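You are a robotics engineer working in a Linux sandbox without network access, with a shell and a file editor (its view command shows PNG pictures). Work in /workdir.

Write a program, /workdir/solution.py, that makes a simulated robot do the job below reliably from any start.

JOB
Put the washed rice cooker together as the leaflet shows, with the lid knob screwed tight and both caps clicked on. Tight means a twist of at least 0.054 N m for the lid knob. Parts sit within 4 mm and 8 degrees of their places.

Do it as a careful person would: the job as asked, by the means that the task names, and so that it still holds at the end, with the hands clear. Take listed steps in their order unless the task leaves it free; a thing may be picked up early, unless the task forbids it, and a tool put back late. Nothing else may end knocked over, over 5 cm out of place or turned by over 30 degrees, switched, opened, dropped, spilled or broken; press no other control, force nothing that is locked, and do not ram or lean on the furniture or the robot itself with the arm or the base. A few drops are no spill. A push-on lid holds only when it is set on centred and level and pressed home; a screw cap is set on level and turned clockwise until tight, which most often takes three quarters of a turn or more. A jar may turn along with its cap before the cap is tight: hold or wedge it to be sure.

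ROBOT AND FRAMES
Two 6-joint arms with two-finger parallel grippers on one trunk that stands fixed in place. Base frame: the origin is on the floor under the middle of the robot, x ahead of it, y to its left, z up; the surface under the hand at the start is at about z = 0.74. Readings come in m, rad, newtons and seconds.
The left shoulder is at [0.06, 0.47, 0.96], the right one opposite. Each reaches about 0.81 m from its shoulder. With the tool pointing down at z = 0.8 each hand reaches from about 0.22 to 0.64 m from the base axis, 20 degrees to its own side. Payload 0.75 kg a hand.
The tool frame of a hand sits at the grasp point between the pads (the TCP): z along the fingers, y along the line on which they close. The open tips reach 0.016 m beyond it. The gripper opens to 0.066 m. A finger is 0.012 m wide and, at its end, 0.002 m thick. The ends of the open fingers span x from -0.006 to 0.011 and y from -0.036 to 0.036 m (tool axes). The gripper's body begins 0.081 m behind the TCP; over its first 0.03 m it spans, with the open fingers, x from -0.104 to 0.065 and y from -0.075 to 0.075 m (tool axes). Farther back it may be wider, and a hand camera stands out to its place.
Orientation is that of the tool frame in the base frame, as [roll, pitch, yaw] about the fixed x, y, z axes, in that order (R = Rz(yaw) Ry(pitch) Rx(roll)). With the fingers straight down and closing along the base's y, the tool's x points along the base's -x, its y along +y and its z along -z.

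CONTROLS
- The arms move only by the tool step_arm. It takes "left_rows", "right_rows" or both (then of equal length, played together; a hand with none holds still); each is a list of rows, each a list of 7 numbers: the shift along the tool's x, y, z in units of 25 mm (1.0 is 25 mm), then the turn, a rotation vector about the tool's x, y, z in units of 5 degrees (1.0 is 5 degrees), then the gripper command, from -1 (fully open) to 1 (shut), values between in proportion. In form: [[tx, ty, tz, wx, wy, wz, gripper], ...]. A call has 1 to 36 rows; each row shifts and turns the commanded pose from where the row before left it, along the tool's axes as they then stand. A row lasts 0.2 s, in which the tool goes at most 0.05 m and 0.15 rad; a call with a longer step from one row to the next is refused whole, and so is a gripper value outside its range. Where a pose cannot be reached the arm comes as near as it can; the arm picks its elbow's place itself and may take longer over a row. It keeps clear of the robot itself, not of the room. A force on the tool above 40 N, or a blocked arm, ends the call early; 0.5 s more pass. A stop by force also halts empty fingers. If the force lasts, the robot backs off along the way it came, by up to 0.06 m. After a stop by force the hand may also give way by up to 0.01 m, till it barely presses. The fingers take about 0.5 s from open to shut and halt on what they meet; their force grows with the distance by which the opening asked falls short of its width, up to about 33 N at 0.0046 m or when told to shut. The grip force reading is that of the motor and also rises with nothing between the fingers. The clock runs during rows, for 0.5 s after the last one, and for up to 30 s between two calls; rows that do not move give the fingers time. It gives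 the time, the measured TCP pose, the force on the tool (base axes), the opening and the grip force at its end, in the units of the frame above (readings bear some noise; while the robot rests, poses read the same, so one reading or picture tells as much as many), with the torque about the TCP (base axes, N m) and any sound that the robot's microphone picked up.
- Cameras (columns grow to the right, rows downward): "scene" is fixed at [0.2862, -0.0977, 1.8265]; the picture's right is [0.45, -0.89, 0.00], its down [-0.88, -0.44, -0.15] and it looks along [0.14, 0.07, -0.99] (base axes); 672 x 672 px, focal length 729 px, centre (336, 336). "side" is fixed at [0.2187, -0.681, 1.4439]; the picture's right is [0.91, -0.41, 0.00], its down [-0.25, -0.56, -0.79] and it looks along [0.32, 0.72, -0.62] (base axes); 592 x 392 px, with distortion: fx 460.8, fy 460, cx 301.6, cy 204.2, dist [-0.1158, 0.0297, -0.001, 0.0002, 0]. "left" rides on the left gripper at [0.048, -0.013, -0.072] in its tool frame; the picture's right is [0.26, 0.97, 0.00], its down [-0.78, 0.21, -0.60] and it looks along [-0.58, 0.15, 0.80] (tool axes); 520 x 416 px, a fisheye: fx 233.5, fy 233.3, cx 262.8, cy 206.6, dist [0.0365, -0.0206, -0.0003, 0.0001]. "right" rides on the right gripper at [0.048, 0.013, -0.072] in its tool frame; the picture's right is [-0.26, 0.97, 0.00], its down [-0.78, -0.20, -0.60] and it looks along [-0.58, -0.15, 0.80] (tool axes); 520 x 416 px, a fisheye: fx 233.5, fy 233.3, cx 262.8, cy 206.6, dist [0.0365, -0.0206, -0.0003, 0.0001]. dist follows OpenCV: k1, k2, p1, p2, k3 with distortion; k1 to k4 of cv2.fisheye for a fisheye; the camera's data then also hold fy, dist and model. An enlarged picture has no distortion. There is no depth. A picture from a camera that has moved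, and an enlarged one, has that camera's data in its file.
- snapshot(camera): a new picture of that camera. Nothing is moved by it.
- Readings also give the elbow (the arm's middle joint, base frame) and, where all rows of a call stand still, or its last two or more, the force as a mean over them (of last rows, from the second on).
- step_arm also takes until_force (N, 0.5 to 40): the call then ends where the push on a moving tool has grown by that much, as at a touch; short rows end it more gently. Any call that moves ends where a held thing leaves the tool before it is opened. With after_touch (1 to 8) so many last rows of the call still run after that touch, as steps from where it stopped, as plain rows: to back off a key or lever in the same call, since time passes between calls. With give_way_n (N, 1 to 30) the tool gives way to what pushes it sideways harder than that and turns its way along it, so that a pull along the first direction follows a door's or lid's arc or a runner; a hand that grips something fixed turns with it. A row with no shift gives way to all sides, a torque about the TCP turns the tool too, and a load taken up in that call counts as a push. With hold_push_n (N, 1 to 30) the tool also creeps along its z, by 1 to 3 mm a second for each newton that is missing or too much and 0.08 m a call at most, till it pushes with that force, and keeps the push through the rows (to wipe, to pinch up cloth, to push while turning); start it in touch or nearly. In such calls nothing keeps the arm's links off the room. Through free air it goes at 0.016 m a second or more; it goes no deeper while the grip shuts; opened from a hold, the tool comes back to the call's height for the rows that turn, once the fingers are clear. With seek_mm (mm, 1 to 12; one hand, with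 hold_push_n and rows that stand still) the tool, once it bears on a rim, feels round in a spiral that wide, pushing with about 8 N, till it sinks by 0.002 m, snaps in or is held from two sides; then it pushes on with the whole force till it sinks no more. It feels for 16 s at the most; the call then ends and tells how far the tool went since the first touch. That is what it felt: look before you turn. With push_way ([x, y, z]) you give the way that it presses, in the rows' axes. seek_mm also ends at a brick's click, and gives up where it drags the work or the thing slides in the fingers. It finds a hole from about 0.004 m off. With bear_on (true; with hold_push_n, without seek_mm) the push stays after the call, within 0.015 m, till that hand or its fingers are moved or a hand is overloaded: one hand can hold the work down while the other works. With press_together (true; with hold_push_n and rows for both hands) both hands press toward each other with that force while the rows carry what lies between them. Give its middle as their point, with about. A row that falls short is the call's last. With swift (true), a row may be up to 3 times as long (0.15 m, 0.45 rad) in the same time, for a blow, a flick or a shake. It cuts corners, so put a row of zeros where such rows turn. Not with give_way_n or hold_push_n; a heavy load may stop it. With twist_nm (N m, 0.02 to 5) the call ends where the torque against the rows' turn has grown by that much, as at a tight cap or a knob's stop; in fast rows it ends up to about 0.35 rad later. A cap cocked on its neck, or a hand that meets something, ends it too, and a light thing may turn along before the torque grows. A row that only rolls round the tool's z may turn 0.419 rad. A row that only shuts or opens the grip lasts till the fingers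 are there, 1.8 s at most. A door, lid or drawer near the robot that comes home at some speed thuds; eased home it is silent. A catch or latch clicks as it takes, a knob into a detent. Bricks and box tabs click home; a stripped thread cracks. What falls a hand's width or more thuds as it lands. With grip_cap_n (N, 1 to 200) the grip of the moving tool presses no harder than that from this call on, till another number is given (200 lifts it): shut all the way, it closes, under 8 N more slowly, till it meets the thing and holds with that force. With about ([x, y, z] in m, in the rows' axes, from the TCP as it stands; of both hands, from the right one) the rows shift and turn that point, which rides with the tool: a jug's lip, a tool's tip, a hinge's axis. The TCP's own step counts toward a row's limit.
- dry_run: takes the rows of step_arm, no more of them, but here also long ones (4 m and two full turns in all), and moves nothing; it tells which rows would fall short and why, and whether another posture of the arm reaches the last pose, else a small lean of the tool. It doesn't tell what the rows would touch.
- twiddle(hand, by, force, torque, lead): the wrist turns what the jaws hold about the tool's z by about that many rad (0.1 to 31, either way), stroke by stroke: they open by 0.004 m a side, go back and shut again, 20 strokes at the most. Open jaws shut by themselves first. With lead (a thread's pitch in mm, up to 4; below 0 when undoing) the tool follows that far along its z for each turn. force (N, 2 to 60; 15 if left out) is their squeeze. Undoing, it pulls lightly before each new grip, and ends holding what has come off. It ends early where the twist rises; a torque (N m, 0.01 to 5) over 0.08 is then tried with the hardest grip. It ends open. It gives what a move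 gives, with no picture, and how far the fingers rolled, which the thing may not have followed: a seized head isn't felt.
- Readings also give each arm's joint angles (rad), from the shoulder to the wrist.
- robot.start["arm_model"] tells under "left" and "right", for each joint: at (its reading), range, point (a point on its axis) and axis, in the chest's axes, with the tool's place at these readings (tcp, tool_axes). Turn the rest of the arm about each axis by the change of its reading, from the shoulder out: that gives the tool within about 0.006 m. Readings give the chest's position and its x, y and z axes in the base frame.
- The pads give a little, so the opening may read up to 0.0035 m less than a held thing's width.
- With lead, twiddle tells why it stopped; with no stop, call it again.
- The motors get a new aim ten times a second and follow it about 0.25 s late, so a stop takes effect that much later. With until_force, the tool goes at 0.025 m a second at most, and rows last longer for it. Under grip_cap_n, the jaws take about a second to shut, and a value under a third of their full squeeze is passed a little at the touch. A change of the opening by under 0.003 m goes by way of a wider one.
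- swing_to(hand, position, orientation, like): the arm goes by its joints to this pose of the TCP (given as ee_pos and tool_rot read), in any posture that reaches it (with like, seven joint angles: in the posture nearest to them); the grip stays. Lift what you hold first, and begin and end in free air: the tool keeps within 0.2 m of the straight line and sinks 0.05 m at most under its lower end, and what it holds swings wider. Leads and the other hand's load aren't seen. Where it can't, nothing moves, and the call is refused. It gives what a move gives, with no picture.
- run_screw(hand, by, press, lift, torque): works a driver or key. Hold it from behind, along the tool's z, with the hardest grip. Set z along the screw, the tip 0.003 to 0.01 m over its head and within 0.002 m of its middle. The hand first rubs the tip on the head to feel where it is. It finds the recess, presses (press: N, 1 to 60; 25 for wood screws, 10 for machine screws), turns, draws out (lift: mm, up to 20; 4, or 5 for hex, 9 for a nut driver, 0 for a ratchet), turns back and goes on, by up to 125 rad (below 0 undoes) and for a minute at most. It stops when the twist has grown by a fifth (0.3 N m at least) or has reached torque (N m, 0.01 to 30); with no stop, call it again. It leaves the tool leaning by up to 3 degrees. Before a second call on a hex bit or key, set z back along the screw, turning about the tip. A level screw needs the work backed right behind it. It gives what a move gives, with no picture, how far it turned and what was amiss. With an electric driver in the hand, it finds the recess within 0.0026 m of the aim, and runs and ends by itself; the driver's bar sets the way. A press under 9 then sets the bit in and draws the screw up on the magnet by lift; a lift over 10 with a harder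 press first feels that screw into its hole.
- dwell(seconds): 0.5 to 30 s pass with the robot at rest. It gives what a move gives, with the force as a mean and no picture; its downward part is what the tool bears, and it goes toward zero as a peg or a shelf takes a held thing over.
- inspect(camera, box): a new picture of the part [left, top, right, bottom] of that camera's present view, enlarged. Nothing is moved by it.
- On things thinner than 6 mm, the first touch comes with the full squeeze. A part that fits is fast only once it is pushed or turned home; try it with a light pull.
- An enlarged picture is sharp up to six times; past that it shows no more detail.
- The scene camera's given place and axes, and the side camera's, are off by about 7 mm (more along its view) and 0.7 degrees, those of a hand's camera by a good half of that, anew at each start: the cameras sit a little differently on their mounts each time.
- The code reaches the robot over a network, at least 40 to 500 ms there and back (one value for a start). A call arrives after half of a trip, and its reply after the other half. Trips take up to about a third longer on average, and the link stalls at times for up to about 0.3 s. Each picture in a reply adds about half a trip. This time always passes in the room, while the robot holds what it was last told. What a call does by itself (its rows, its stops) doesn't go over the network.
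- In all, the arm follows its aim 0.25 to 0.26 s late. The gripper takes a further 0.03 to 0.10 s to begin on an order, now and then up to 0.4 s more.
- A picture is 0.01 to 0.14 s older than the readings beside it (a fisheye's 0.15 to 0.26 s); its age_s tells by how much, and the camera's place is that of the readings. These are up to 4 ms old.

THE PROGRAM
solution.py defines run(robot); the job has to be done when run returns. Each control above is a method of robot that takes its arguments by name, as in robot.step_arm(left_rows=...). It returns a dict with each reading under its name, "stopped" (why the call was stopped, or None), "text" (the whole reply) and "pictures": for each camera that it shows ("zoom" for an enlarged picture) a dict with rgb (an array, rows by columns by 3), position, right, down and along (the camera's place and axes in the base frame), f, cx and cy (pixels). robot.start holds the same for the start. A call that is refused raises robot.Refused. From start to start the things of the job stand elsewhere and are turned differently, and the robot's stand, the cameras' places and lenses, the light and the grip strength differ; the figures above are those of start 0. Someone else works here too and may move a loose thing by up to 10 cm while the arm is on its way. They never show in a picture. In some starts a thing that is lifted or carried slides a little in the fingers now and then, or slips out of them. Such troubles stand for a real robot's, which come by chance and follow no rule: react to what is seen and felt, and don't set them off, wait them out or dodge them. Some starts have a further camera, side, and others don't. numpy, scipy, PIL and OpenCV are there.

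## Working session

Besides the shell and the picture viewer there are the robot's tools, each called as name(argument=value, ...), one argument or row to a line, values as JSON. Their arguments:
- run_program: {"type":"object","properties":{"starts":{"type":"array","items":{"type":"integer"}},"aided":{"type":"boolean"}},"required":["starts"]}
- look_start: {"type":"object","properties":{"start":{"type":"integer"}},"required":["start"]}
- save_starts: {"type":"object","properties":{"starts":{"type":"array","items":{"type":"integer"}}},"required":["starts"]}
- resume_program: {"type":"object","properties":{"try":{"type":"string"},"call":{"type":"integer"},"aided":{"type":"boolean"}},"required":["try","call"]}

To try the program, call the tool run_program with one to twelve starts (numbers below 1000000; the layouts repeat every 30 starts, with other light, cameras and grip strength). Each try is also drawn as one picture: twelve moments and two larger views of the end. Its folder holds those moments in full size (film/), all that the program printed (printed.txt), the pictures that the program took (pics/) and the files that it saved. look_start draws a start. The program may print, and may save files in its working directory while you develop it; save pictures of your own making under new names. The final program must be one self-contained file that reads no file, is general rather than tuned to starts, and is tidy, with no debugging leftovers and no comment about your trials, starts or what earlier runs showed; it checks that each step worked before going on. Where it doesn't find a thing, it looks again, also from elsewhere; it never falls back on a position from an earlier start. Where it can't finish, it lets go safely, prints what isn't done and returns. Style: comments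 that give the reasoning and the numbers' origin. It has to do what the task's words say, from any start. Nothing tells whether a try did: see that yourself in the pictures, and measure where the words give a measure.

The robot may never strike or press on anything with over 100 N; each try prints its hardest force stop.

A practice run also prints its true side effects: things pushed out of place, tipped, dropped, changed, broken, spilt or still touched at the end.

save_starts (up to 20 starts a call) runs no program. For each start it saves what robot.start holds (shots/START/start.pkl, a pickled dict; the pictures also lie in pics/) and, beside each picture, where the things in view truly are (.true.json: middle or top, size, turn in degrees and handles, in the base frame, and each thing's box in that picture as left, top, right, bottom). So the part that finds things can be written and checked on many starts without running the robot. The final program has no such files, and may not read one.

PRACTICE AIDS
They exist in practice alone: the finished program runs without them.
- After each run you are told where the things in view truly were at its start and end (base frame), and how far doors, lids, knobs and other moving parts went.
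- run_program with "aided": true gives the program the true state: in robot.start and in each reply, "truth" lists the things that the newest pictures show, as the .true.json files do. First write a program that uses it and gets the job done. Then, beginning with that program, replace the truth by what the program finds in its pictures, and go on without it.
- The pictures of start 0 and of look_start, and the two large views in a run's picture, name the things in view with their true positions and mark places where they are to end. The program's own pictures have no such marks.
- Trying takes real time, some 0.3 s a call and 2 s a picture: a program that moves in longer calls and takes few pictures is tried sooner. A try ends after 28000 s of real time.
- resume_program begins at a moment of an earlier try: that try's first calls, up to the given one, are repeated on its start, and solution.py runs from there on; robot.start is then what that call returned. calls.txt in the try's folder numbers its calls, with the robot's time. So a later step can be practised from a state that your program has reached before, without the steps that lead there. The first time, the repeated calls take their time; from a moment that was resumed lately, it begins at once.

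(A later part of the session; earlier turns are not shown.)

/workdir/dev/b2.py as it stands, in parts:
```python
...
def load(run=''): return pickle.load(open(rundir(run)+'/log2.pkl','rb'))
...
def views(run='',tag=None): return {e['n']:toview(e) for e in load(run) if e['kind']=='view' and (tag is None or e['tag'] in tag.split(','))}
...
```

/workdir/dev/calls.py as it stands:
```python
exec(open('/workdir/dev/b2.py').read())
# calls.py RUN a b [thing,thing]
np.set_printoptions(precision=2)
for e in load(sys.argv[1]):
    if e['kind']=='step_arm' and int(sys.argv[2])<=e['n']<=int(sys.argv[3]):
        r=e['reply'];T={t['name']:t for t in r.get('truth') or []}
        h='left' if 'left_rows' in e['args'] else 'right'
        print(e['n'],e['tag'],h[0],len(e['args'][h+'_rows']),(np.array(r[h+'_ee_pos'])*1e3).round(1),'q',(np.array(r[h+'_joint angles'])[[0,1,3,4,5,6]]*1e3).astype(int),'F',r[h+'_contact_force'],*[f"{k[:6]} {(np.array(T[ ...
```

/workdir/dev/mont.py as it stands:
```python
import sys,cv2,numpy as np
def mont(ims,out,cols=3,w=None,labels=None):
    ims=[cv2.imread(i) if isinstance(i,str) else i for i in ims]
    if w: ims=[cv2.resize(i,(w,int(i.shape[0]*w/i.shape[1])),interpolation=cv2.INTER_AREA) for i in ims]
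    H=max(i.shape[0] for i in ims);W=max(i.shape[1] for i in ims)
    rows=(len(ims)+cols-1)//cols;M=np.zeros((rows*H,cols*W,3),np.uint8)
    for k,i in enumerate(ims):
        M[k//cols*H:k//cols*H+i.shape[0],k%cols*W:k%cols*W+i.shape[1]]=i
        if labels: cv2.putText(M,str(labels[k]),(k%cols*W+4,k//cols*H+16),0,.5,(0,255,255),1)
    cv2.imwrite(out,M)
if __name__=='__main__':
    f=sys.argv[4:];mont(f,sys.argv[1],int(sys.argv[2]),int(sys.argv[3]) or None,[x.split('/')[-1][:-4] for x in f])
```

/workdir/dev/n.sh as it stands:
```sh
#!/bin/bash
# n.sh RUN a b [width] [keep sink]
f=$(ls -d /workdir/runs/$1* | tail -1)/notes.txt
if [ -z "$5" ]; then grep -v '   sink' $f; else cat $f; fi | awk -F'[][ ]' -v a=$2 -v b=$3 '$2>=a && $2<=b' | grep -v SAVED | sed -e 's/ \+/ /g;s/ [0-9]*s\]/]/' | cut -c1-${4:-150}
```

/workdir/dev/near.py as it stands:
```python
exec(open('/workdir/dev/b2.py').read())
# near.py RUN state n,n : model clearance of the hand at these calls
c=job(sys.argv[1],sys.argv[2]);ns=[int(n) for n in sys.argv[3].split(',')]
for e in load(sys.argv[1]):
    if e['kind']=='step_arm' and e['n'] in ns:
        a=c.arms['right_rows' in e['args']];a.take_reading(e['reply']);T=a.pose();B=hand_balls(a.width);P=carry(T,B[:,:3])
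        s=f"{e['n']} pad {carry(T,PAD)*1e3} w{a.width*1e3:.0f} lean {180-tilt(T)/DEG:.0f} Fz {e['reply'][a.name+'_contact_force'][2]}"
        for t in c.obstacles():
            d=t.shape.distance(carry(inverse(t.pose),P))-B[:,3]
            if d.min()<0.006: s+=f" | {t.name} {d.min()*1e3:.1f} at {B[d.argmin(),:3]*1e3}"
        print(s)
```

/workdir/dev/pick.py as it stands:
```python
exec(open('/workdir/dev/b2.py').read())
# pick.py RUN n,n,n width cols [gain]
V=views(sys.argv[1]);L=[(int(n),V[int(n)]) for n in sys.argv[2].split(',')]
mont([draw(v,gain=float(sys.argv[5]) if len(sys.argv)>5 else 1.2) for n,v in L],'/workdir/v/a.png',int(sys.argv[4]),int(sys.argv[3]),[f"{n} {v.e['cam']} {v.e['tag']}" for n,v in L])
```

```bash
cd /workdir && bash dev/n.sh 039_start101 705 800 150 | head -60; python3 dev/calls.py 039_start101 716 760 "rice paddle,paddle holder" | cut -c1-220 | head -40
```

```text
[705] check paddle 0.46 [ 0.6 -0.7 -0. -0.3 1.2 -10.8]
[705] ===== paddle Rw9:37@178>37@1
[707] look paddle 0.42 159 [-0.8 0. -1. 4.1 10.6 16.9]
[712] pick miss [ 0.4 0.7 -1.4 -1.1 -5.3 -1.6]
[713] shut pad [-159.2 -277. 94.4] w 7.9 gf 31 F [-5.6 -2.5 1.1] M [ 0. 16. 4.]
[714] lifted pad [-160.9 -276.9 145.9] w 7.9 gf 31 F [-0.7 -0.6 -3.9] M [ 1. -18. -2.]
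[721] held 0.45 106 0.45 106 [ 1.2 -0.7 -0.4 13.6 3. -5.9]
[721] base paddle holder 0.66 7 [ 0.5 0.8 0. -4.5 -1.1 -2.1]
[721] room [0.3 0.3 0.3] free 27.7 elbow 0.80
[723] peck 0 [0. 0.] hover [ -0.5 0.8 -42.6 2.5 -3.7 0.2]
[739] peck 1 [-0.9 -0.7] hover [ -0.7 -0.2 -39. 0.2 0.9 0.6]
[745] peck 2 [ 1.1 -0.3] hover [ 0.4 0. -39.3 -6. 0.3 -3.6]
[754] held 0.48 106 0.48 106 [ 0.6 -0.8 0.4 10.5 8. 2.7]
[754] base paddle holder 0.44 12 [ 0.9 0.5 0. -2.8 -0.3 -2.9]
[754] room [0.3 0.3 0.3] free 27.6 elbow 0.76
[760] peck 0 [0. 0.] hover [ 0. -0.9 -42.1 -2. -0.6 -0.3]
[769] peck 3 [-0.5 1.8] hover [ -0.4 -0. -40.9 -2.1 3.9 1.5]
[782] peck 4 [-0.8 -2.7] hover [ 0.4 0.1 -39.3 5.5 -9.7 0.2]
[795] held 0.46 105 0.46 105 [ 0.3 0.8 0.3 -4.2 4.7 -7.7]
[795] base paddle holder 0.48 18 [ 2.2 0.4 0. -6.9 -17.2 -4. ]
[795] room [0.3 0.3 0.3] free 27.6 elbow 0.73
[798] peck 0 [0. 0.] hover [ 0.1 0.9 -40.6 5.9 -2.6 3.9]
716 put r 3 [552.7 -44.1 967.4] q [  836   798   775  -468  1101 -2229] F [-7.8, -7.8, -1.6] rice p [566 -47 940] y91 t1 paddle [567 -42 821] y-89 t179 
717 put r 3 [553.9 -43.7 967.3] q [  836   799   775  -468  1094 -2229] F [1.5, 2.7, 3.0] rice p [568 -47 940] y91 t1 paddle [567 -42 821] y-89 t179 
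718 put r 3 [553.5 -43.9 961.3] q [  836   799   791  -473  1084 -2218] F [2.4, 3.8, 2.6] rice p [567 -47 934] y91 t1 paddle [567 -42 821] y-89 t179 
719 put r 3 [553.1 -43.8 959.1] q [  836   801   796  -473  1079 -2217] F [2.9, 3.0, 3.0] rice p [567 -47 932] y91 t1 paddle [567 -42 821] y-89 t179 
722 put r 4 [552.8 -45.4 943.4] q [  836   817   813  -482  1070 -2206] F [-7.4, -8.8, -1.8] rice p [566 -49 916] y91 t2 paddle [567 -42 821] y-89 t179 
723 put r 4 [553.6 -44.3 946.2] q [  838   817   806  -489  1070 -2189] F [-0.4, 0.6, 0.7] rice p [567 -48 919] y90 t1 paddle [567 -42 821] y-89 t179 
724 put r 3 [553.7 -43.  944.3] q [  840   819   813  -494  1058 -2180] F [4.6, 4.6, 1.9] rice p [568 -46 917] y90 t1 paddle [567 -42 821] y-89 t179 
725 put r 3 [553.1 -43.5 941.3] q [  841   819   820  -497  1056 -2175] F [5.0, 5.9, 3.8] rice p [567 -47 914] y90 t1 paddle [567 -42 821] y-89 t179 
726 put r 3 [553.6 -43.2 940.8] q [  841   817   831  -504  1044 -2173] F [1.2, 2.0, 5.4] rice p [568 -47 914] y90 t1 paddle [567 -42 821] y-89 t178 
727 put r 3 [553.6 -43.9 940.7] q [  840   806   850  -504  1026 -2169] F [6.5, 6.5, 9.7] rice p [568 -47 914] y91 t0 paddle [567 -42 821] y-89 t178 
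728 put r 4 [549.9 -45.7 941.5] q [  840   805   841  -489  1056 -2171] F [-8.1, -9.8, -2.1] rice p [564 -49 915] y90 t1 paddle [567 -42 821] y-89 t178 
729 put r 3 [550.6 -44.5 942.4] q [  840   805   841  -490  1051 -2176] F [-9.1, -10.0, -2.4] rice p [565 -48 915] y90 t1 paddle [567 -42 821] y-89 t178 
730 put r 3 [551.6 -43.9 944.1] q [  840   806   838  -492  1047 -2178] F [-2.9, -2.8, 0.6] rice p [566 -47 917] y90 t1 paddle [567 -42 821] y-89 t178 
731 put r 3 [553.  -44.6 941.9] q [  838   806   843  -494  1038 -2176] F [2.7, 2.7, 0.5] rice p [567 -48 915] y90 t0 paddle [567 -42 821] y-89 t178 
732 put r 3 [550.9 -45.8 942. ] q [  841   806   841  -501  1052 -2171] F [-4.2, -4.9, -1.0] rice p [565 -49 915] y90 t1 paddle [567 -42 821] y-89 t178 
733 put r 3 [551.2 -44.3 945.7] q [  841   806   831  -494  1058 -2175] F [-8.5, -7.9, -1.7] rice p [565 -48 919] y90 t1 paddle [567 -42 821] y-89 t178 
734 put r 3 [552.3 -43.2 946.2] q [  841   806   829  -494  1051 -2173] F [1.7, 2.3, 1.9] rice p [566 -46 919] y90 t0 paddle [567 -42 821] y-89 t178 
735 put r 3 [551.6 -43.8 943.4] q [  841   808   836  -494  1049 -2173] F [2.7, 3.0, 2.9] rice p [566 -47 916] y90 t0 paddle [567 -42 821] y-89 t178 
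736 put r 3 [552.1 -45.3 942.7] q [  840   808   836  -494  1051 -2178] F [-4.1, -4.1, -0.6] rice p [566 -49 916] y90 t1 paddle [567 -42 821] y-89 t178 
737 put r 3 [552.5 -45.7 942.4] q [  840   810   836  -497  1052 -2182] F [-8.1, -8.6, -1.4] rice p [567 -49 916] y90 t1 paddle [567 -42 821] y-89 t178 
738 put r 3 [552.5 -44.8 943.6] q [  840   810   831  -496  1054 -2176] F [1.2, 2.6, 1.5] rice p [566 -48 917] y90 t1 paddle [567 -42 821] y-89 t178 
739 put r 3 [552.4 -44.3 942.5] q [  840   810   833  -496  1052 -2173] F [3.2, 3.5, 2.4] rice p [566 -48 916] y90 t1 paddle [567 -42 821] y-89 t178 
740 put r 3 [552.2 -43.4 941. ] q [  843   810   841  -506  1040 -2168] F [-1.0, -0.7, 5.5] rice p [566 -47 914] y90 t0 paddle [567 -42 821] y-89 t177 
741 put r 3 [552.1 -43.7 940.9] q [  843   810   841  -504  1042 -2168] F [1.6, 1.7, 5.5] rice p [566 -47 914] y90 t0 paddle [567 -42 821] y-89 t177 
742 put r 3 [552.5 -45.3 940.7] q [  838   801   859  -497  1028 -2162] F [8.4, 9.8, 10.1] rice p [567 -48 914] y90 t1 paddle [567 -42 821] y-89 t177 
743 put r 4 [550.  -47.1 941.6] q [  838   803   846  -487  1058 -2175] F [-6.4, -7.5, -1.4] rice p [564 -50 915] y90 t1 paddle [567 -42 821] y-89 t178 
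744 put r 3 [551.4 -45.2 942.7] q [  838   806   838  -487  1052 -2178] F [-7.1, -7.7, -1.0] rice p [565 -48 915] y90 t1 paddle [567 -42 821] y-89 t178 
745 put r 3 [553.4 -44.7 943. ] q [  836   808   836  -492  1042 -2178] F [-5.4, -6.6, -1.3] rice p [568 -48 916] y90 t1 paddle [567 -42 821] y-89 t178 
746 put r 3 [554.7 -44.  942.5] q [  836   810   836  -496  1037 -2171] F [-2.1, -2.1, 0.9] rice p [569 -47 916] y90 t1 paddle [567 -42 821] y-89 t178 
747 put r 3 [554.8 -42.9 941.1] q [  840   812   843  -510  1026 -2168] F [2.6, 4.0, 5.0] rice p [569 -46 914] y91 t1 paddle [567 -42 821] y-89 t178 
748 put r 3 [554.4 -44.4 940.8] q [  840   806   853  -510  1022 -2161] F [3.5, 4.1, 8.2] rice p [569 -47 914] y90 t1 paddle [567 -42 821] y-89 t177 
749 put r 4 [551.  -46.3 941.5] q [  840   805   843  -492  1052 -2176] F [-9.8, -10.7, -2.0] rice p [565 -49 914] y90 t1 paddle [567 -42 821] y-89 t178 
750 put r 5 [551.4 -42.7 966.4] q [  843   817   740  -478  1134 -2222] F [-10.1, -11.3, -3.2] rice p [565 -46 939] y90 t0 paddle [567 -42 821] y-89 t178 
751 put r 3 [552.3 -40.6 963.5] q [  843   819   747  -475  1117 -2224] F [3.6, 5.0, 3.2] rice p [566 -44 936] y91 t0 paddle [567 -42 821] y-89 t178 
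752 put r 3 [552.7 -43.5 958.1] q [  840   820   759  -475  1114 -2220] F [5.2, 6.2, 2.3] rice p [566 -47 931] y90 t1 paddle [567 -42 821] y-89 t178 
755 put r 4 [552.8 -45.2 954.1] q [  840   820   771  -482  1112 -2210] F [2.3, 3.1, 1.9] rice p [566 -49 927] y90 t1 paddle [567 -42 821] y-89 t178 
756 put r 3 [552.2 -45.  948.7] q [  840   822   785  -482  1100 -2208] F [3.1, 3.3, 1.8] rice p [566 -49 922] y90 t1 paddle [567 -42 821] y-89 t178 
757 put r 3 [553.8 -45.1 943.2] q [  838   824   803  -492  1075 -2185] F [4.7, 5.8, 2.1] rice p [567 -49 916] y90 t1 paddle [567 -42 821] y-89 t178 
758 put r 3 [551.8 -45.7 944.5] q [  840   822   798  -485  1091 -2199] F [-7.0, -7.9, -2.8] rice p [565 -49 917] y90 t1 paddle [567 -42 821] y-89 t178 
759 put r 3 [551.7 -45.1 944.9] q [  840   822   798  -487  1089 -2194] F [-2.2, -2.8, -0.1] rice p [566 -49 918] y90 t1 paddle [567 -42 821] y-89 t178 
```

```bash
cd /workdir && grep -n "paddle holder" runs/039_start101/notes.txt | head -20 | cut -c1-190; python3 - <<'E'
exec(open('/workdir/dev/b2.py').read())
s=pickle.load(open('/workdir/runs/039_start101/start.pkl','rb'))
for t in s['truth']: print(t['name'],t['centre'],t['yaw'],t['tilt'])
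print([ (e['n'],e['cam'],e['tag']) for e in load('039_start101') if e['kind']=='view' and (640<e['n']<722)])
E
```

```text
30:[55 116s] search paddle holder [-198.  -330.    25.2] 0.65
355:[643 1026s] check paddle holder 0.55 [ 0.   0.  -0.   1.5  0.6  1. ]
356:[643 1027s] ===== paddle holder Rw56:15@94>52@-30 Rw56:30@149>60@90
357:[645 1030s] look paddle holder 0.58 289 [-1.9  0.7  3.4  5.6  3.9 -4.7]
367:[673 1068s] look paddle holder 0.68 263 [ 0.4  1.5 -0.7 -1.6  1.8  8.1]
368:[673 1068s] ===== paddle holder Rw56:30@150>60@90
369:[675 1074s] look paddle holder 0.51 164 [-3.9  1.7 -1.   2.1 -0.6  0.3]
386:[702 1116s] look paddle holder 0.57 326 [-0.6  0.1  0.4 38.9 -1.7 26. ]
387:[702 1116s] FIT paddle holder True {'switch cap', 'lid knob', 'vent cap'}
388:[702 1116s]    truth paddle holder paddle ho [567. -42. 821.] y-89.0 t179; rice cook [551.  65. 802.] y-89.0 t0;
398:[721 1153s] base paddle holder 0.66 7 [ 0.5  0.8  0.  -4.5 -1.1 -2.1]
414:[754 1220s] base paddle holder 0.44 12 [ 0.9  0.5  0.  -2.8 -0.3 -2.9]
431:[795 1283s] base paddle holder 0.48 18 [  2.2   0.4   0.   -6.9 -17.2  -4. ]
447:[830 1321s] base paddle holder 0.52 14 [  2.1   0.7  -0.   -3.  -14.4  -9.4]
462:[866 1360s] base paddle holder 0.44 10 [ 1.5  0.8  0.  -4.2 10.6 -4.2]
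526:[997 1522s] base paddle holder 0.56 10 [ 1.1  0.7  0.  -3.5  8.1 -2.6]
539:[1042 1578s] base paddle holder 0.52 11 [ 1.8  0.4  0.  -5.5 -9.7 -4. ]
554:[1083 1627s] base paddle holder 0.5 9 [ 1.   0.7  0.1 -5.8 11.6  0.5]
570:[1111 1666s] base paddle holder 0.45 11 [  2.1   0.7   0.   -2.6 -12.6  -6.9]
585:[1149 1713s] base paddle holder 0.51 12 [  2.3   0.5   0.1  -7.4 -22.7  -5.4]
inner pot [0.586, 0.279, 0.789] -90.0 0
steam basket [0.419, 0.279, 0.768] -90.0 0
cooker lid [0.539, -0.171, 0.769] 26.0 0
drip cup [0.419, -0.032, 0.769] -7.0 0
paddle holder [0.369, -0.281, 0.764] 93.0 51
rice paddle [0.406, -0.222, 0.824] -90.0 1
lid knob [0.361, -0.181, 0.761] 59.0 0
vent cap [0.306, -0.108, 0.747] 150.0 0
switch cap [0.319, 0.058, 0.747] 126.0 0
tamari flask [0.366, -0.355, 0.756] -87.0 0
walnut board [0.501, 0.054, 0.761] -90.0 0
rice cooker [0.551, 0.065, 0.802] -90.0 0
mirin flask [0.441, -0.355, 0.756] -94.0 0
starch packet [0.521, -0.353, 0.758] -85.0 0
sesame tin [0.606, -0.31, 0.759] -82.0 0
ginger tin [0.611, -0.39, 0.76] -102.0 0
[(641, 'scene', 'screw'), (642, 'scene', 'check'), (643, 'scene', 'check'), (645, 'right', 'pick'), (661, 'right', 'put'), (662, 'right', 'put'), (673, 'right', 'after'), (675, 'right', 'pick'), (687, 'right', 'put'), (688, 'right', 'put'), (702, 'right', 'after'), (704, 'scene', 'check'), (705, 'scene', 'check'), (707, 'right', 'pick'), (720, 'right', 'put'), (721, 'right', 'put')]
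```

```bash
cd /workdir && python3 dev/pick.py 039_start101 55,645,661,673,675,687,702,721 400 4 1.4
```

```text
(no output)
```

View /workdir/v/a.png

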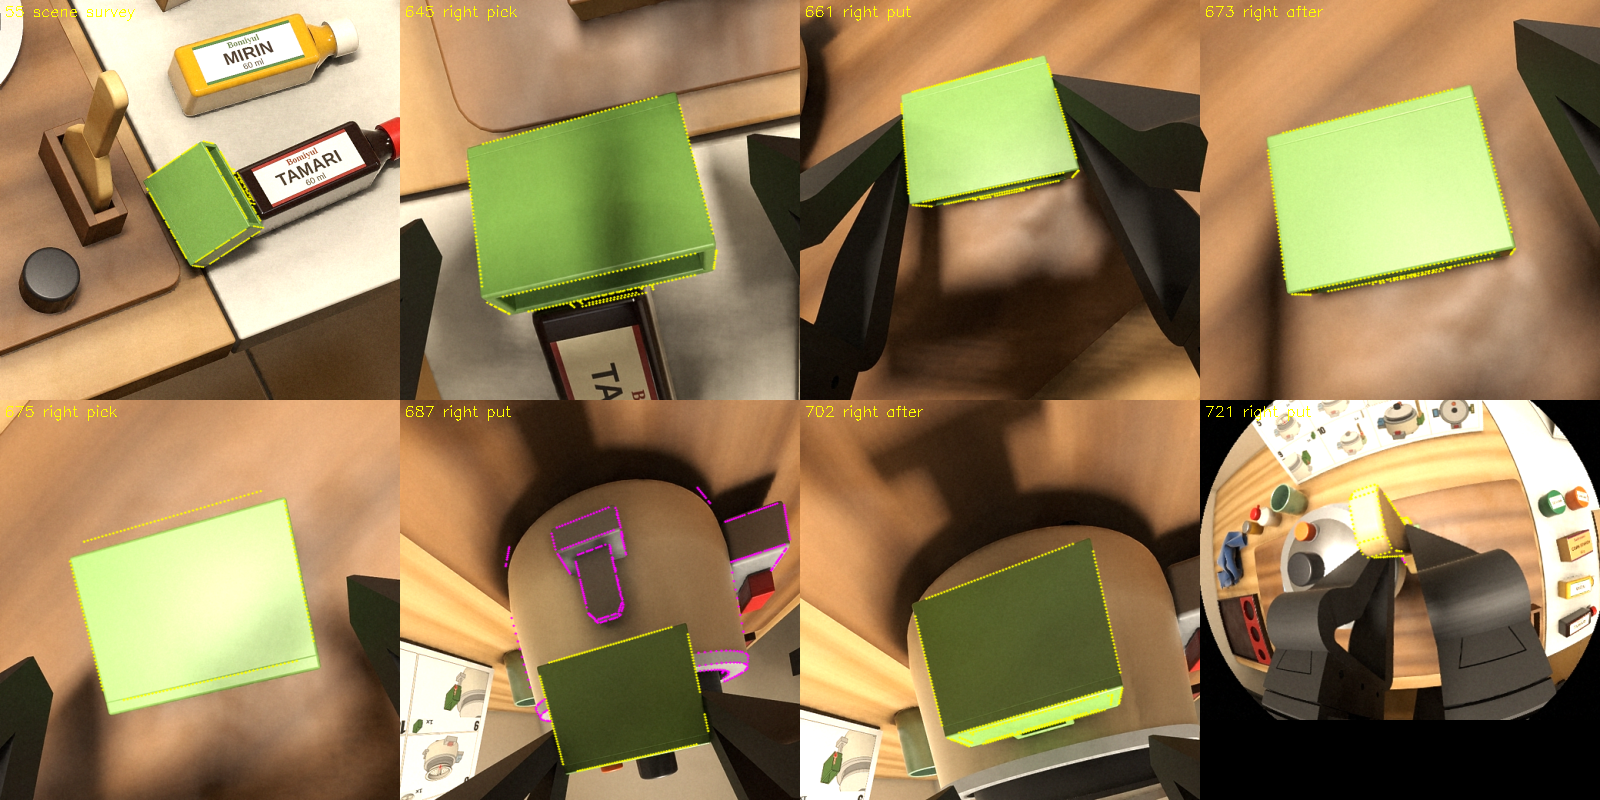

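```bash
cd /workdir && python3 dev/near.py 039_start98 s1 73,75,76,77,78,82,96,97,98,99,100,101; sed -n '/^def hand_balls/,/^def [a-gi-z]/p' src/55_room.py; grep -h "hole" runs/03[6-9]*/notes.txt | awk '{print $4,$5,$(NF-2),$NF}' | awk '$NF>0.12' | sort | tr '\n' ';'
```

```text
73 pad [ -69.4 -143.2   48. ] w35 lean 37 Fz 1.9
75 pad [ -72.2 -143.4   22.3] w35 lean 37 Fz 2.7 | paddle holder -0.5 at [ 26.3 -42.6 -31. ]
76 pad [ -72.2 -141.5   15.8] w35 lean 37 Fz 2.6 | paddle holder -0.4 at [ 26.3 -42.6 -31. ]
77 pad [ -69.7 -138.4   14.4] w35 lean 38 Fz 3.7 | paddle holder 2.2 at [ 26.3 -42.6 -31. ]
78 pad [ -69.8 -137.8   14. ] w35 lean 38 Fz 4.9 | paddle holder 2.5 at [ 26.3 -42.6 -31. ]
82 pad [ -70.5 -138.6   14.5] w34 lean 38 Fz 10.9 | paddle holder 1.8 at [ 26.3 -42.2 -31. ]
96 pad [ -73.3 -145.3   26.3] w33 lean 30 Fz 1.7
97 pad [ -73.2 -144.8   16.4] w33 lean 30 Fz 1.7 | paddle holder 0.1 at [ 26.3 -41.6 -31. ]
98 pad [ -72.3 -142.1   12.9] w33 lean 30 Fz 2.3 | board 5.2 at [ 7.3 18.5 16. ] | paddle holder 1.4 at [ 26.3 -41.6 -31. ]
99 pad [ -70.4 -141.2   13.2] w33 lean 30 Fz 1.0 | board 5.5 at [  7.3 -18.5  16. ] | paddle holder 2.2 at [ 31.  -45.5 -38. ]
100 pad [ -70.  -142.2   12.8] w33 lean 31 Fz 0.7 | board 5.2 at [  7.3 -18.5  16. ] | paddle holder 1.8 at [ 31.  -33.6 -38. ]
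101 pad [ -70.  -143.    12.3] w33 lean 31 Fz 1.5 | board 4.6 at [  7.3 -18.5  16. ] | paddle holder 1.3 at [ 31.  -33.6 -38. ]
def hand_balls(opening, load=None):
    """The hand, and what it holds (a thing posed in the tool's axes), as rows of x, y, z and radius."""
    points = [(FINGER + Y * opening / 2) * [1, side, 1] for side in (-1, 1)]
    if load is not None:
        points.append(carry(load.pose, load.shape.skin))
    return np.vstack([np.pad(np.vstack(points), ((0, 0), (0, 1))), PALM])


def clearance(poses, balls, things, enough=0.03):
switch cap 0.52 0.90;switch cap 0.52 0.92;switch cap 0.52 0.95;switch cap 0.53 0.94;switch cap 0.53 0.96;switch cap 0.53 1.14;switch cap 0.55 0.37;switch cap 0.62 0.18;switch cap 0.62 0.18;switch cap 0.62 0.20;switch cap 0.62 0.22;switch cap 0.62 0.23;
```

```bash
cd /workdir && cat src/20_shape.py | sed -n '1,175p' | grep -n "def \|class \|\"\"\"" ; sed -n '/^class Thing/,$p' src/20_shape.py src/55_room.py | head -40; cat src/60_cell.py
```

```text
4:def cuboid(x0, x1, y0, y1, z0, z1):
8:class Shape:
9:    """A rigid thing as the edges that a picture shows of it and the solids that hide them.
13:    """
15:    def __init__(self):
19:    def add_edge(self, points, tangent, face_a, face_b, radius):
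23:    def convex(self, ends, radius, spacing, sign):
24:        """Adds the edges of the solid between two like polygons and gives its planes."""
39:    def block(self, ends, radius=0.0, hollow=None, spacing=1.5):
57:    def hull(self, points):
58:        """A solid that only hides things."""
62:    def lathe(self, profile, at=(0, 0), count=48):
63:        """A turned solid about z. The profile (r, z, rounding) runs outward below and inward on top.
66:        """
83:    def distance(self, points):
84:        """From each point to the solid, below zero inside. Off a block's corners it comes out a little short."""
103:    def hides(self, eye, points):
108:        def span(planes):
139:    def outline(self, eye):
140:        """Edge points and tangents as seen from the eye, a point just outside of each, and whether
141:        the edge faces the eye at all and is a border of the silhouette."""
class Thing:
    """A shape at a pose in the world."""

    home, order = np.eye(4), 1

    def __init__(self, name, shape, pose=None):
        self.name, self.shape, self.pose = name, shape, pose
        self.low, self.high = shape.skin.min(0), shape.skin.max(0)
        self.middle = (self.low + self.high) / 2
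        self.radius = norm(shape.skin - self.middle).max()

    def at(self, pose):
        twin = copy.copy(self)
        twin.pose = pose
        return twin

    @property
    def centre(self):
        return carry(self.pose, self.middle)


def finger_points():
    """Points on the finger on the +y side when shut, from its cross-sections (z; x from, to; y from, to)."""
    sections = np.array([(16, -2.4, 7.3, 0, 2), (0, -8, 11.5, 1.6, 9), (-20, -15, 19, 3.5, 19), (-38, -22, 31, 5.3, 29),
                         (-52, -29, 32, 6, 30), (-81, -20, 20, 7, 30)])
    points = []
    for z in (16, 13, 10, 6, 2, -2, -7, -12, -18, -24, -31, -38, -45, -52, -62, -72):
        x0, x1, y0, y1 = (np.interp(-z, -sections[:, 0], column) for column in sections.T[1:])
        points += [(x, y, z) for x in np.linspace(x0, x1, 3 if z > -10 else 4) for y in (y0, y1)]
        points += [(x, (y0 + y1) / 2, z) for x in (x0, x1) if z < -10]
    return np.array(points) * MM


FINGER = finger_points()
# The rest of the hand as balls (x, y, z, radius): rails, motor, wrist, the bracket at the back, and the camera.
PALM = np.array([(x, y, -94, 18) for x in (-5, 5) for y in range(-60, 61, 20)] +
                [(-12, 0, -120, 38), (-8, 0, -160, 38), (0, 0, -200, 42)] +
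                [(x, y, -122, 24) for x in (-55, -78, -100) for y in (-10, 10)] +
                [(x, y, z, 14) for x, z in ((50, -76), (52, -96), (32, -92)) for y in (-14, 0, 14)]) * MM



# ---------------------------------------------------------------- finding the cooker and the arms' errors

BOARD_HEIGHT = 0.75  # the board is 10 mm thick and lies on a surface at about 0.74 m


class Cell:
    """The robot with its cameras, in the cooker's world."""

    def __init__(self, robot):
        self.robot = robot
        self.arms = [Arm(robot, name) for name in ('left', 'right')]
        self.cooker, self.fixed = cooker_shape(), with_board(cooker_shape())
        self.things = {'cooker': Thing('cooker', self.cooker, np.eye(4)),
                       'board': Thing('board', with_board(Shape()), np.eye(4)),
                       'table': Thing('table', Shape().block(cuboid(-800, 800, -900, 900, -60, -10), spacing=0), np.eye(4))}
        self.scene_fix = np.eye(4)
        self.scene_lens = Lens(robot.start['pictures']['scene'])
        self.scene_given = self.scene_lens.pose

    def scene_view(self, point=None, radius=None):
        if point is None:
            view = View(self.robot.snapshot(camera='scene')['pictures']['scene'])
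        else:
            box = self.scene_lens.box_around(np.asarray(point, float), radius)
            if box is None:
                return None
            view = View(self.robot.inspect(camera='scene', box=box)['pictures']['zoom'])
        view.pose = self.scene_fix @ view.pose
        return view

    def rest_joints(self, arm):
        """Folded beside the board, out of the scene camera's view of it."""
        return arm.unfold(tool_pose(arm.shoulder + [0.24, 0.02 * arm.sign, 0.1], 0.0))

    def parked(self, arm):
        return abs(arm.joints - self.rest_joints(arm)).max() < 0.2

    def park(self, arm):
        if not self.parked(arm):
            self.travel(arm, self.rest_joints(arm))

    def find_cooker(self, radius):
        """Sets the world's origin from the scene camera, searching in tiles of that radius. Tells whether it could."""
        view = self.scene_view()
        spread = [0.02] * 3 + [0.7 * DEG, 0.7 * DEG, 0.3]
        tiles = itertools.product(np.arange(0.38, 0.76, 1.7 * radius), np.arange(-0.26, 0.36, 1.7 * radius), [BOARD_HEIGHT])
        spots = sorted((spot for tile in tiles for spot in slides(view, self.cooker, shift(tile), radius, 1, level=True)),
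                       key=lambda s: -s[0])
        spots = [refine([view], self.cooker, pose, spread, (8, 5, 3)) for _, pose in spots[:6]]
        for spot in sorted(spots, key=lambda f: -f.score)[:3]:
            views = [self.scene_view(spot.pose[:3, 3] + 0.06 * Z, 0.15), view]
            fits = [refine(views[:1], self.cooker, frame(turns(Z, yaw), spot.pose[:3, 3]), spread, (14, 9, 6, 4))
                    for yaw in np.arange(-180, 180, 12) * DEG]
            fit = refine(views, self.fixed, max(fits, key=lambda f: f.score).pose, spread, (10, 7, 5, 3, 3))
            note('find cooker', round(fit.score, 2), gap(np.eye(4), fit.pose) * 1e3); self.cookerfit = fit
            if fit.score > 0.3:
                break
        else:
            return False
        self.scene_fix = inverse(fit.pose) @ self.scene_fix
        self.scene_lens.pose = self.scene_fix @ self.scene_given
        level = frame(turns(Z, heading(fit.pose[:3, 0])), [*fit.pose[:2, 3], BOARD_HEIGHT])
        for arm in self.arms:
            arm.base = inverse(level)
            arm.set_errors(arm.errors)
        # The robot's own trunk, as dry runs near it show it.
        self.things['trunk'] = Thing('trunk', Shape().block(cuboid(-200, 195, -700, 700, 500, 820), spacing=0), inverse(level))
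        return True

    def sight_cooker(self, arm, wide):
        """Finds the cooker and the board in the hand's pictures, and teaches the arm's model."""
        view = arm.view()
        spread = [0.03] * 3 + [0.1] * 3
        about = shift(arm.pose()[:3, 3])
        tilts = [np.zeros(3)] + [axis * 4 * DEG * way for axis in (X, Y, Z) for way in (-1, 1) if wide]
        starts = [pose for lean in tilts for _, pose in
                  slides(view, self.cooker, about @ spin(lean) @ inverse(about), 0.035 if wide else 0.02, 2 - wide)]
        fits = [refine([view], self.cooker, start, spread, (12, 8, 6, 4, 3)) for start in starts]
        fit = max(fits, key=lambda f: f.score, default=None)
        close = fit and fit.score > 0.25 and arm.close_view(carry(fit.pose, 0.06 * Z), 0.125)
        if not close:
            return None
        # The board's edges run beside the table's, so they come in only when the cooker alone has said where they are.
        fit = max((refine([close], self.cooker, fit.pose @ spin(Z * yaw * DEG), spread, (12, 8, 6, 4, 3))
                   for yaw in ((0, -5, 5, -10, 10) if wide else (0, -3, 3))), key=lambda f: f.score)
        fit = refine([close, view], self.fixed, fit.pose, spread, (4, 3, 3))
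        if fit.score < 0.3:
            return None
        arm.learn(arm.joints, fit)
        return fit

    def calibrate(self, arm, looks=5):
        """Looks at the cooker from postures that differ as much as they can."""
        course = heading(-carry(arm.origin, arm.shoulder))
        sight = unit(np.array([-0.15, 0, 1]))  # from the camera, clear of the fingers
        poses = np.array([tool_pose(0.06 * Z, course + swing * DEG, lean * DEG) @ spin(X * roll * DEG) @
                          shift(-arm.camera[:3, 3] - sight * away)
                          for swing in range(-150, 181, 30) for lean in (-35, -15, 10, 30, 45) for roll in (-20, 0, 20)
                          for away in (0.25, 0.3)])
        joints = arm.solve(poses)
        # Until the arm is known it may be 3 cm off; the paddle stands 0.147 m high.
        lowest = carry(poses, hand_balls(OPEN)[:, :3])[..., 2].min(1)
        joints = joints[(arm.room(joints) > 0.15) & (lowest > 0.185) & (abs(joints[:, 3]) < 1.3)]
        chosen = joints[norm(joints[:, 3:] - [0, 0.9, 0]).argmin()]
        arm.follow([chosen], rest=2)
        fit = arm.find_fingers()
        note(arm.name, 'fingers', fit.score, gap(np.eye(4), arm.mount) * 1e3, len(joints))
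        apart = np.full(len(joints), np.inf)
        for _ in range(2 * looks):
            fit = self.sight_cooker(arm, wide=len(arm.sightings) < 3)
            note(arm.name, 'look', chosen, fit and (round(fit.score, 2), gap(np.eye(4), fit.pose) * 1e3))
            if len(arm.sightings) >= looks:
                break
            apart = np.minimum(apart, norm((joints - chosen) * [2, 2, 1, 1, 1, 0.4]))
            chosen = joints[apart.argmax()]
            self.travel(arm, chosen)
        note(arm.errors * 1e3)
        note(np.array([gap(s, arm.pose(q)) for q, s, w in arm.sightings]) * 1e3)

    def obstacles(self, *without):
        return [t for t in self.things.values() if t.pose is not None and t.name not in without]

    def travel(self, arm, goal, load=None, pace=0.045, rest=2):
        """Goes through free air to a posture, by way of raised postures where the direct way is too tight."""
        things, balls = self.obstacles(load and load.name), hand_balls(max(arm.opening, arm.width), load)
        ends = np.array([arm.joints, goal])

        def raised(joints, height):
            pose = shift(Z * height) @ arm.pose(joints)
            inward = unit((carry(arm.origin, arm.shoulder) - pose[:3, 3]) * [1, 1, 0])
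            options = arm.solve(shift(np.arange(0, 0.2, 0.01)[:, None] * inward) @ pose)
            return options[np.minimum(arm.room(options), 0).argmax()]

        def worth(way):
            path = np.vstack([np.linspace(a, b, int(abs(b - a).max() / 0.04) + 2) for a, b in zip(way, way[1:])])
            poses = arm.pose(path)
            free = clearance(poses, balls, things)
            # Near its ends the way needn't be freer than they are.
            need = np.minimum(*[free[i] + 0.25 * norm(poses[:, :3, 3] - poses[i, :3, 3]) - 2 * MM for i in (0, -1)])
            return (free - np.minimum(need, 0.025)).min()

        best = -np.inf, None
        for first, last in ((0, 0), (0.04, 0.04), (0.1, 0.04), (0.04, 0.1), (0.1, 0.1), (0.18, 0.1), (0.1, 0.18), (0.2, 0.2)):
            way = [ends[0], raised(ends[0], first), raised(ends[1], last), ends[1]] if first else list(ends)
            way.insert(-1, goal - 0.025 * np.eye(6)[1])  # the shoulder's last move is downward, as its next will be
            best = max(best, (worth(way), way), key=lambda b: b[0])
            if best[0] >= 0:
                break
        arm.follow(best[1][1:], pace=pace, rest=rest)
```

```bash
cd /workdir && cat dev/t_col.py; ls dev shots | tr '\n' ' '; grep -n "search switch\|search drip" runs/039_start92/notes.txt | head -12 | cut -c1-120; python3 - <<'E'
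exec(open('/workdir/dev/b2.py').read())
V=views('039_start92');print([(n,v.rgb.shape[0]) for n,v in V.items() if v.e['cam']=='scene' and n<100])
s=pickle.load(open('/workdir/runs/039_start92/start.pkl','rb'))
cv2.imwrite('/workdir/v/a.png',cv2.resize(s['pictures']['scene']['rgb'][100:450,50:550,::-1],None,fx=2.4,fy=2.4,interpolation=cv2.INTER_CUBIC))
E
```

```text
exec(open('/workdir/dev/b2.py').read())
ims=[];T=[]
for a in sys.argv[2:]:
    run,n=a.split(':');v=views(run)[int(n)]
    ck=Thing('cooker',cooker_shape(),np.eye(4));w=white_of(v,ck);print(run,'white',w*100)
    m=v.coloured(COLOURS[sys.argv[1]],w)
    im=draw(v,gain=1.0);ims.append(im.copy());im[m>0]=(255,255,0);ims.append(im);T+=[a,'mask']
mont(ims,'/workdir/v/a.png',2,672,T)
dev: __pycache__ aims.py arm.pkl b2.py ba.py base.py build.py calls.py cooker.json fric.py held.py hook.py joints.py kin.py models.py mont.py n.sh near.py pick.py plot.py show.py sim.py slack.py sv.py t_col.py t_fing.py t_fing2.py t_held.py t_stand.py t_z.py tau.py tips.py tr.py truth.py world.json  shots: 0 1 10 11 12 13 14 15 16 17 18 19 2 20 21 22 23 24 25 26 27 28 29 3 30 31 32 33 34 35 36 37 38 39 4 5 6 7 8 9 31:[58 104s] search drip cup [126.  362.   22.8] 0.08
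32:[59 109s] search drip cup [ 54.  402.   22.8] 0.0
33:[60 115s] search drip cup [146.  396.   22.8] 0.0
34:[61 119s] search drip cup [-142.   -80.    22.8] 0.4
37:[65 132s] search switch cap [-32.  346.    8.8] 0.25
38:[66 135s] search switch cap [-214.   348.     8.8] 0.23
39:[67 137s] search switch cap [-76.  346.    8.8] 0.29
40:[68 140s] search switch cap [-130.   346.     8.8] 0.2
41:[69 142s] search switch cap [-104.   346.     8.8] 0.24
53:[89 168s] search switch cap [-32.  346.    8.8] 0.32
61:[103 184s] search switch cap [-32.  346.    8.8] 0.33
69:[117 204s] search switch cap [-30.  346.    8.8] 0.32
[(3, 672), (4, 672), (46, 672), (47, 672), (48, 672), (49, 672), (50, 672), (51, 672), (52, 672), (53, 672), (54, 672), (55, 672), (56, 672), (57, 672), (58, 672), (59, 672), (60, 672), (61, 672), (62, 672), (63, 672), (64, 672), (65, 672), (66, 672), (67, 672), (68, 672), (69, 672), (73, 672), (74, 672), (75, 672), (76, 672), (87, 672), (88, 672), (89, 672)]
```

View /workdir/v/a.png

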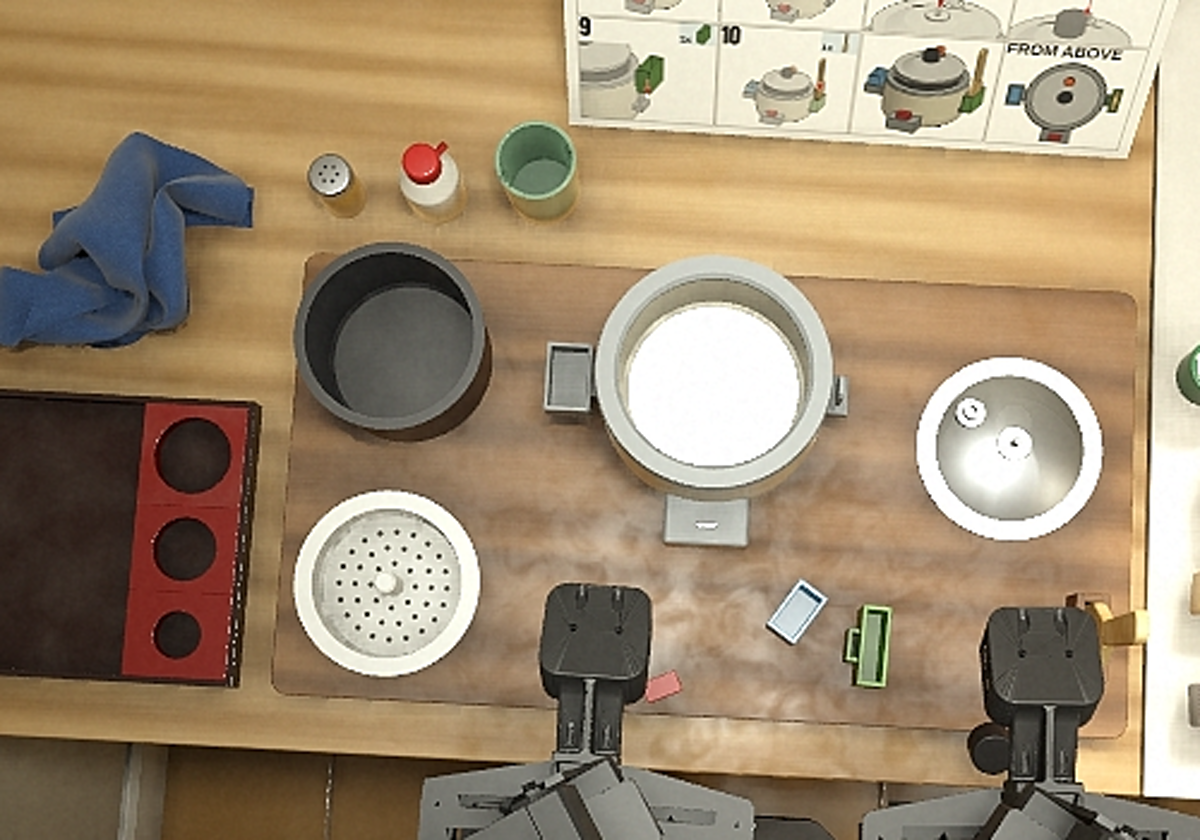

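save_starts(
  starts=[200,201,202,203,204,205,206,207,208,209,210,211,212,213,214,215,216,217,218,219],
)

```text
shots/200: start.pkl, pics/000_scene.true.json, pics/000_right.true.json, pics/000_left.true.json, pics/000_side.true.json
shots/201: start.pkl, pics/000_scene.true.json, pics/000_right.true.json, pics/000_left.true.json, pics/000_side.true.json
shots/202: start.pkl, pics/000_scene.true.json, pics/000_right.true.json, pics/000_left.true.json, pics/000_side.true.json
shots/203: start.pkl, pics/000_scene.true.json, pics/000_right.true.json, pics/000_left.true.json, pics/000_side.true.json
shots/204: start.pkl, pics/000_scene.true.json, pics/000_right.true.json, pics/000_left.true.json, pics/000_side.true.json
shots/205: start.pkl, pics/000_scene.true.json, pics/000_right.true.json, pics/000_left.true.json, pics/000_side.true.json
shots/206: start.pkl, pics/000_scene.true.json, pics/000_right.true.json, pics/000_left.true.json, pics/000_side.true.json
shots/207: start.pkl, pics/000_scene.true.json, pics/000_right.true.json, pics/000_left.true.json, pics/000_side.true.json
shots/208: start.pkl, pics/000_scene.true.json, pics/000_right.true.json, pics/000_left.true.json, pics/000_side.true.json
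shots/209: start.pkl, pics/000_scene.true.json, pics/000_right.true.json, pics/000_left.true.json, pics/000_side.true.json
shots/210: start.pkl, pics/000_scene.true.json, pics/000_right.true.json, pics/000_left.true.json, pics/000_side.true.json
shots/211: start.pkl, pics/000_scene.true.json, pics/000_right.true.json, pics/000_left.true.json, pics/000_side.true.json
shots/212: start.pkl, pics/000_scene.true.json, pics/000_right.true.json, pics/000_left.true.json, pics/000_side.true.json
shots/213: start.pkl, pics/000_scene.true.json, pics/000_right.true.json, pics/000_left.true.json, pics/000_side.true.json
shots/214: start.pkl, pics/000_scene.true.json, pics/000_right.true.json, pics/000_left.true.json, pics/000_side.true.json
shots/215: start.pkl, pics/000_scene.true.json, pics/000_right.true.json, pics/000_left.true.json, pics/000_side.true.json
shots/216: start.pkl, pics/000_scene.true.json, pics/000_right.true.json, pics/000_left.true.json, pics/000_side.true.json
shots/217: start.pkl, pics/000_scene.true.json, pics/000_right.true.json, pics/000_left.true.json, pics/000_side.true.json
shots/218: start.pkl, pics/000_scene.true.json, pics/000_right.true.json, pics/000_left.true.json, pics/000_side.true.json
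shots/219: start.pkl, pics/000_scene.true.json, pics/000_right.true.json, pics/000_left.true.json, pics/000_side.true.json
```

save_starts(
  starts=[220,221,222,223,224,225,226,227,228,229,230,231,232,233,234,235,236,237,238,92],
)

```text
shots/220: start.pkl, pics/000_scene.true.json, pics/000_right.true.json, pics/000_left.true.json, pics/000_side.true.json
shots/221: start.pkl, pics/000_scene.true.json, pics/000_right.true.json, pics/000_left.true.json, pics/000_side.true.json
shots/222: start.pkl, pics/000_scene.true.json, pics/000_right.true.json, pics/000_left.true.json, pics/000_side.true.json
shots/223: start.pkl, pics/000_scene.true.json, pics/000_right.true.json, pics/000_left.true.json, pics/000_side.true.json
shots/224: start.pkl, pics/000_scene.true.json, pics/000_right.true.json, pics/000_left.true.json, pics/000_side.true.json
shots/225: start.pkl, pics/000_scene.true.json, pics/000_right.true.json, pics/000_left.true.json, pics/000_side.true.json
shots/226: start.pkl, pics/000_scene.true.json, pics/000_right.true.json, pics/000_left.true.json, pics/000_side.true.json
shots/227: start.pkl, pics/000_scene.true.json, pics/000_right.true.json, pics/000_left.true.json, pics/000_side.true.json
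shots/228: start.pkl, pics/000_scene.true.json, pics/000_right.true.json, pics/000_left.true.json, pics/000_side.true.json
shots/229: start.pkl, pics/000_scene.true.json, pics/000_right.true.json, pics/000_left.true.json, pics/000_side.true.json
shots/230: start.pkl, pics/000_scene.true.json, pics/000_right.true.json, pics/000_left.true.json, pics/000_side.true.json
shots/231: start.pkl, pics/000_scene.true.json, pics/000_right.true.json, pics/000_left.true.json, pics/000_side.true.json
shots/232: start.pkl, pics/000_scene.true.json, pics/000_right.true.json, pics/000_left.true.json, pics/000_side.true.json
shots/233: start.pkl, pics/000_scene.true.json, pics/000_right.true.json, pics/000_left.true.json, pics/000_side.true.json
shots/234: start.pkl, pics/000_scene.true.json, pics/000_right.true.json, pics/000_left.true.json, pics/000_side.true.json
shots/235: start.pkl, pics/000_scene.true.json, pics/000_right.true.json, pics/000_left.true.json, pics/000_side.true.json
shots/236: start.pkl, pics/000_scene.true.json, pics/000_right.true.json, pics/000_left.true.json, pics/000_side.true.json
shots/237: start.pkl, pics/000_scene.true.json, pics/000_right.true.json, pics/000_left.true.json, pics/000_side.true.json
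shots/238: start.pkl, pics/000_scene.true.json, pics/000_right.true.json, pics/000_left.true.json, pics/000_side.true.json
shots/92: start.pkl, pics/000_scene.true.json, pics/000_right.true.json, pics/000_left.true.json, pics/000_side.true.json
```

```bash
cd /workdir && ls shots/92 shots/92/pics; python3 -c "
import json;d=json.load(open('/workdir/shots/92/pics/000_scene.true.json'));print(json.dumps(d)[:900])"
```

```text
shots/92:
pics
start.pkl

shots/92/pics:
000_left.json
000_left.png
000_left.true.json
000_right.json
000_right.png
000_right.true.json
000_scene.json
000_scene.png
000_scene.true.json
000_side.json
000_side.png
000_side.true.json
{"time_s": 0.0, "things": [{"name": "inner pot", "centre": [0.586, 0.279, 0.789], "size": [0.132, 0.132, 0.078], "yaw": -90.0, "tilt": 0, "foot_top_z": [0.75, 0.828], "box": [172, 201, 255, 284]}, {"name": "steam basket", "centre": [0.419, 0.279, 0.768], "size": [0.132, 0.132, 0.036], "yaw": -90.0, "tilt": 0, "foot_top_z": [0.75, 0.786], "box": [173, 305, 250, 382]}, {"name": "cooker lid", "centre": [0.542, -0.163, 0.769], "size": [0.134, 0.134, 0.038], "yaw": -35.0, "tilt": 0, "foot_top_z": [0.75, 0.788], "box": [432, 249, 509, 325]}, {"name": "drip cup", "centre": [0.413, -0.013, 0.769], "size": [0.024, 0.04, 0.038], "yaw": -124.0, "tilt": 0, "foot_top_z": [0.75, 0.788], "box": [369, 341, 395, 369]}, {"name": "paddle holder", "centre": [0.392, -0.063, 0.771], "size": [0.028, 0.056, 0.042], "yaw": -93.0, "tilt": 0, "foot_top_z": [0.75, 0.792], "box": [401, 352, 422, 387]}, {"name": "ric
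```

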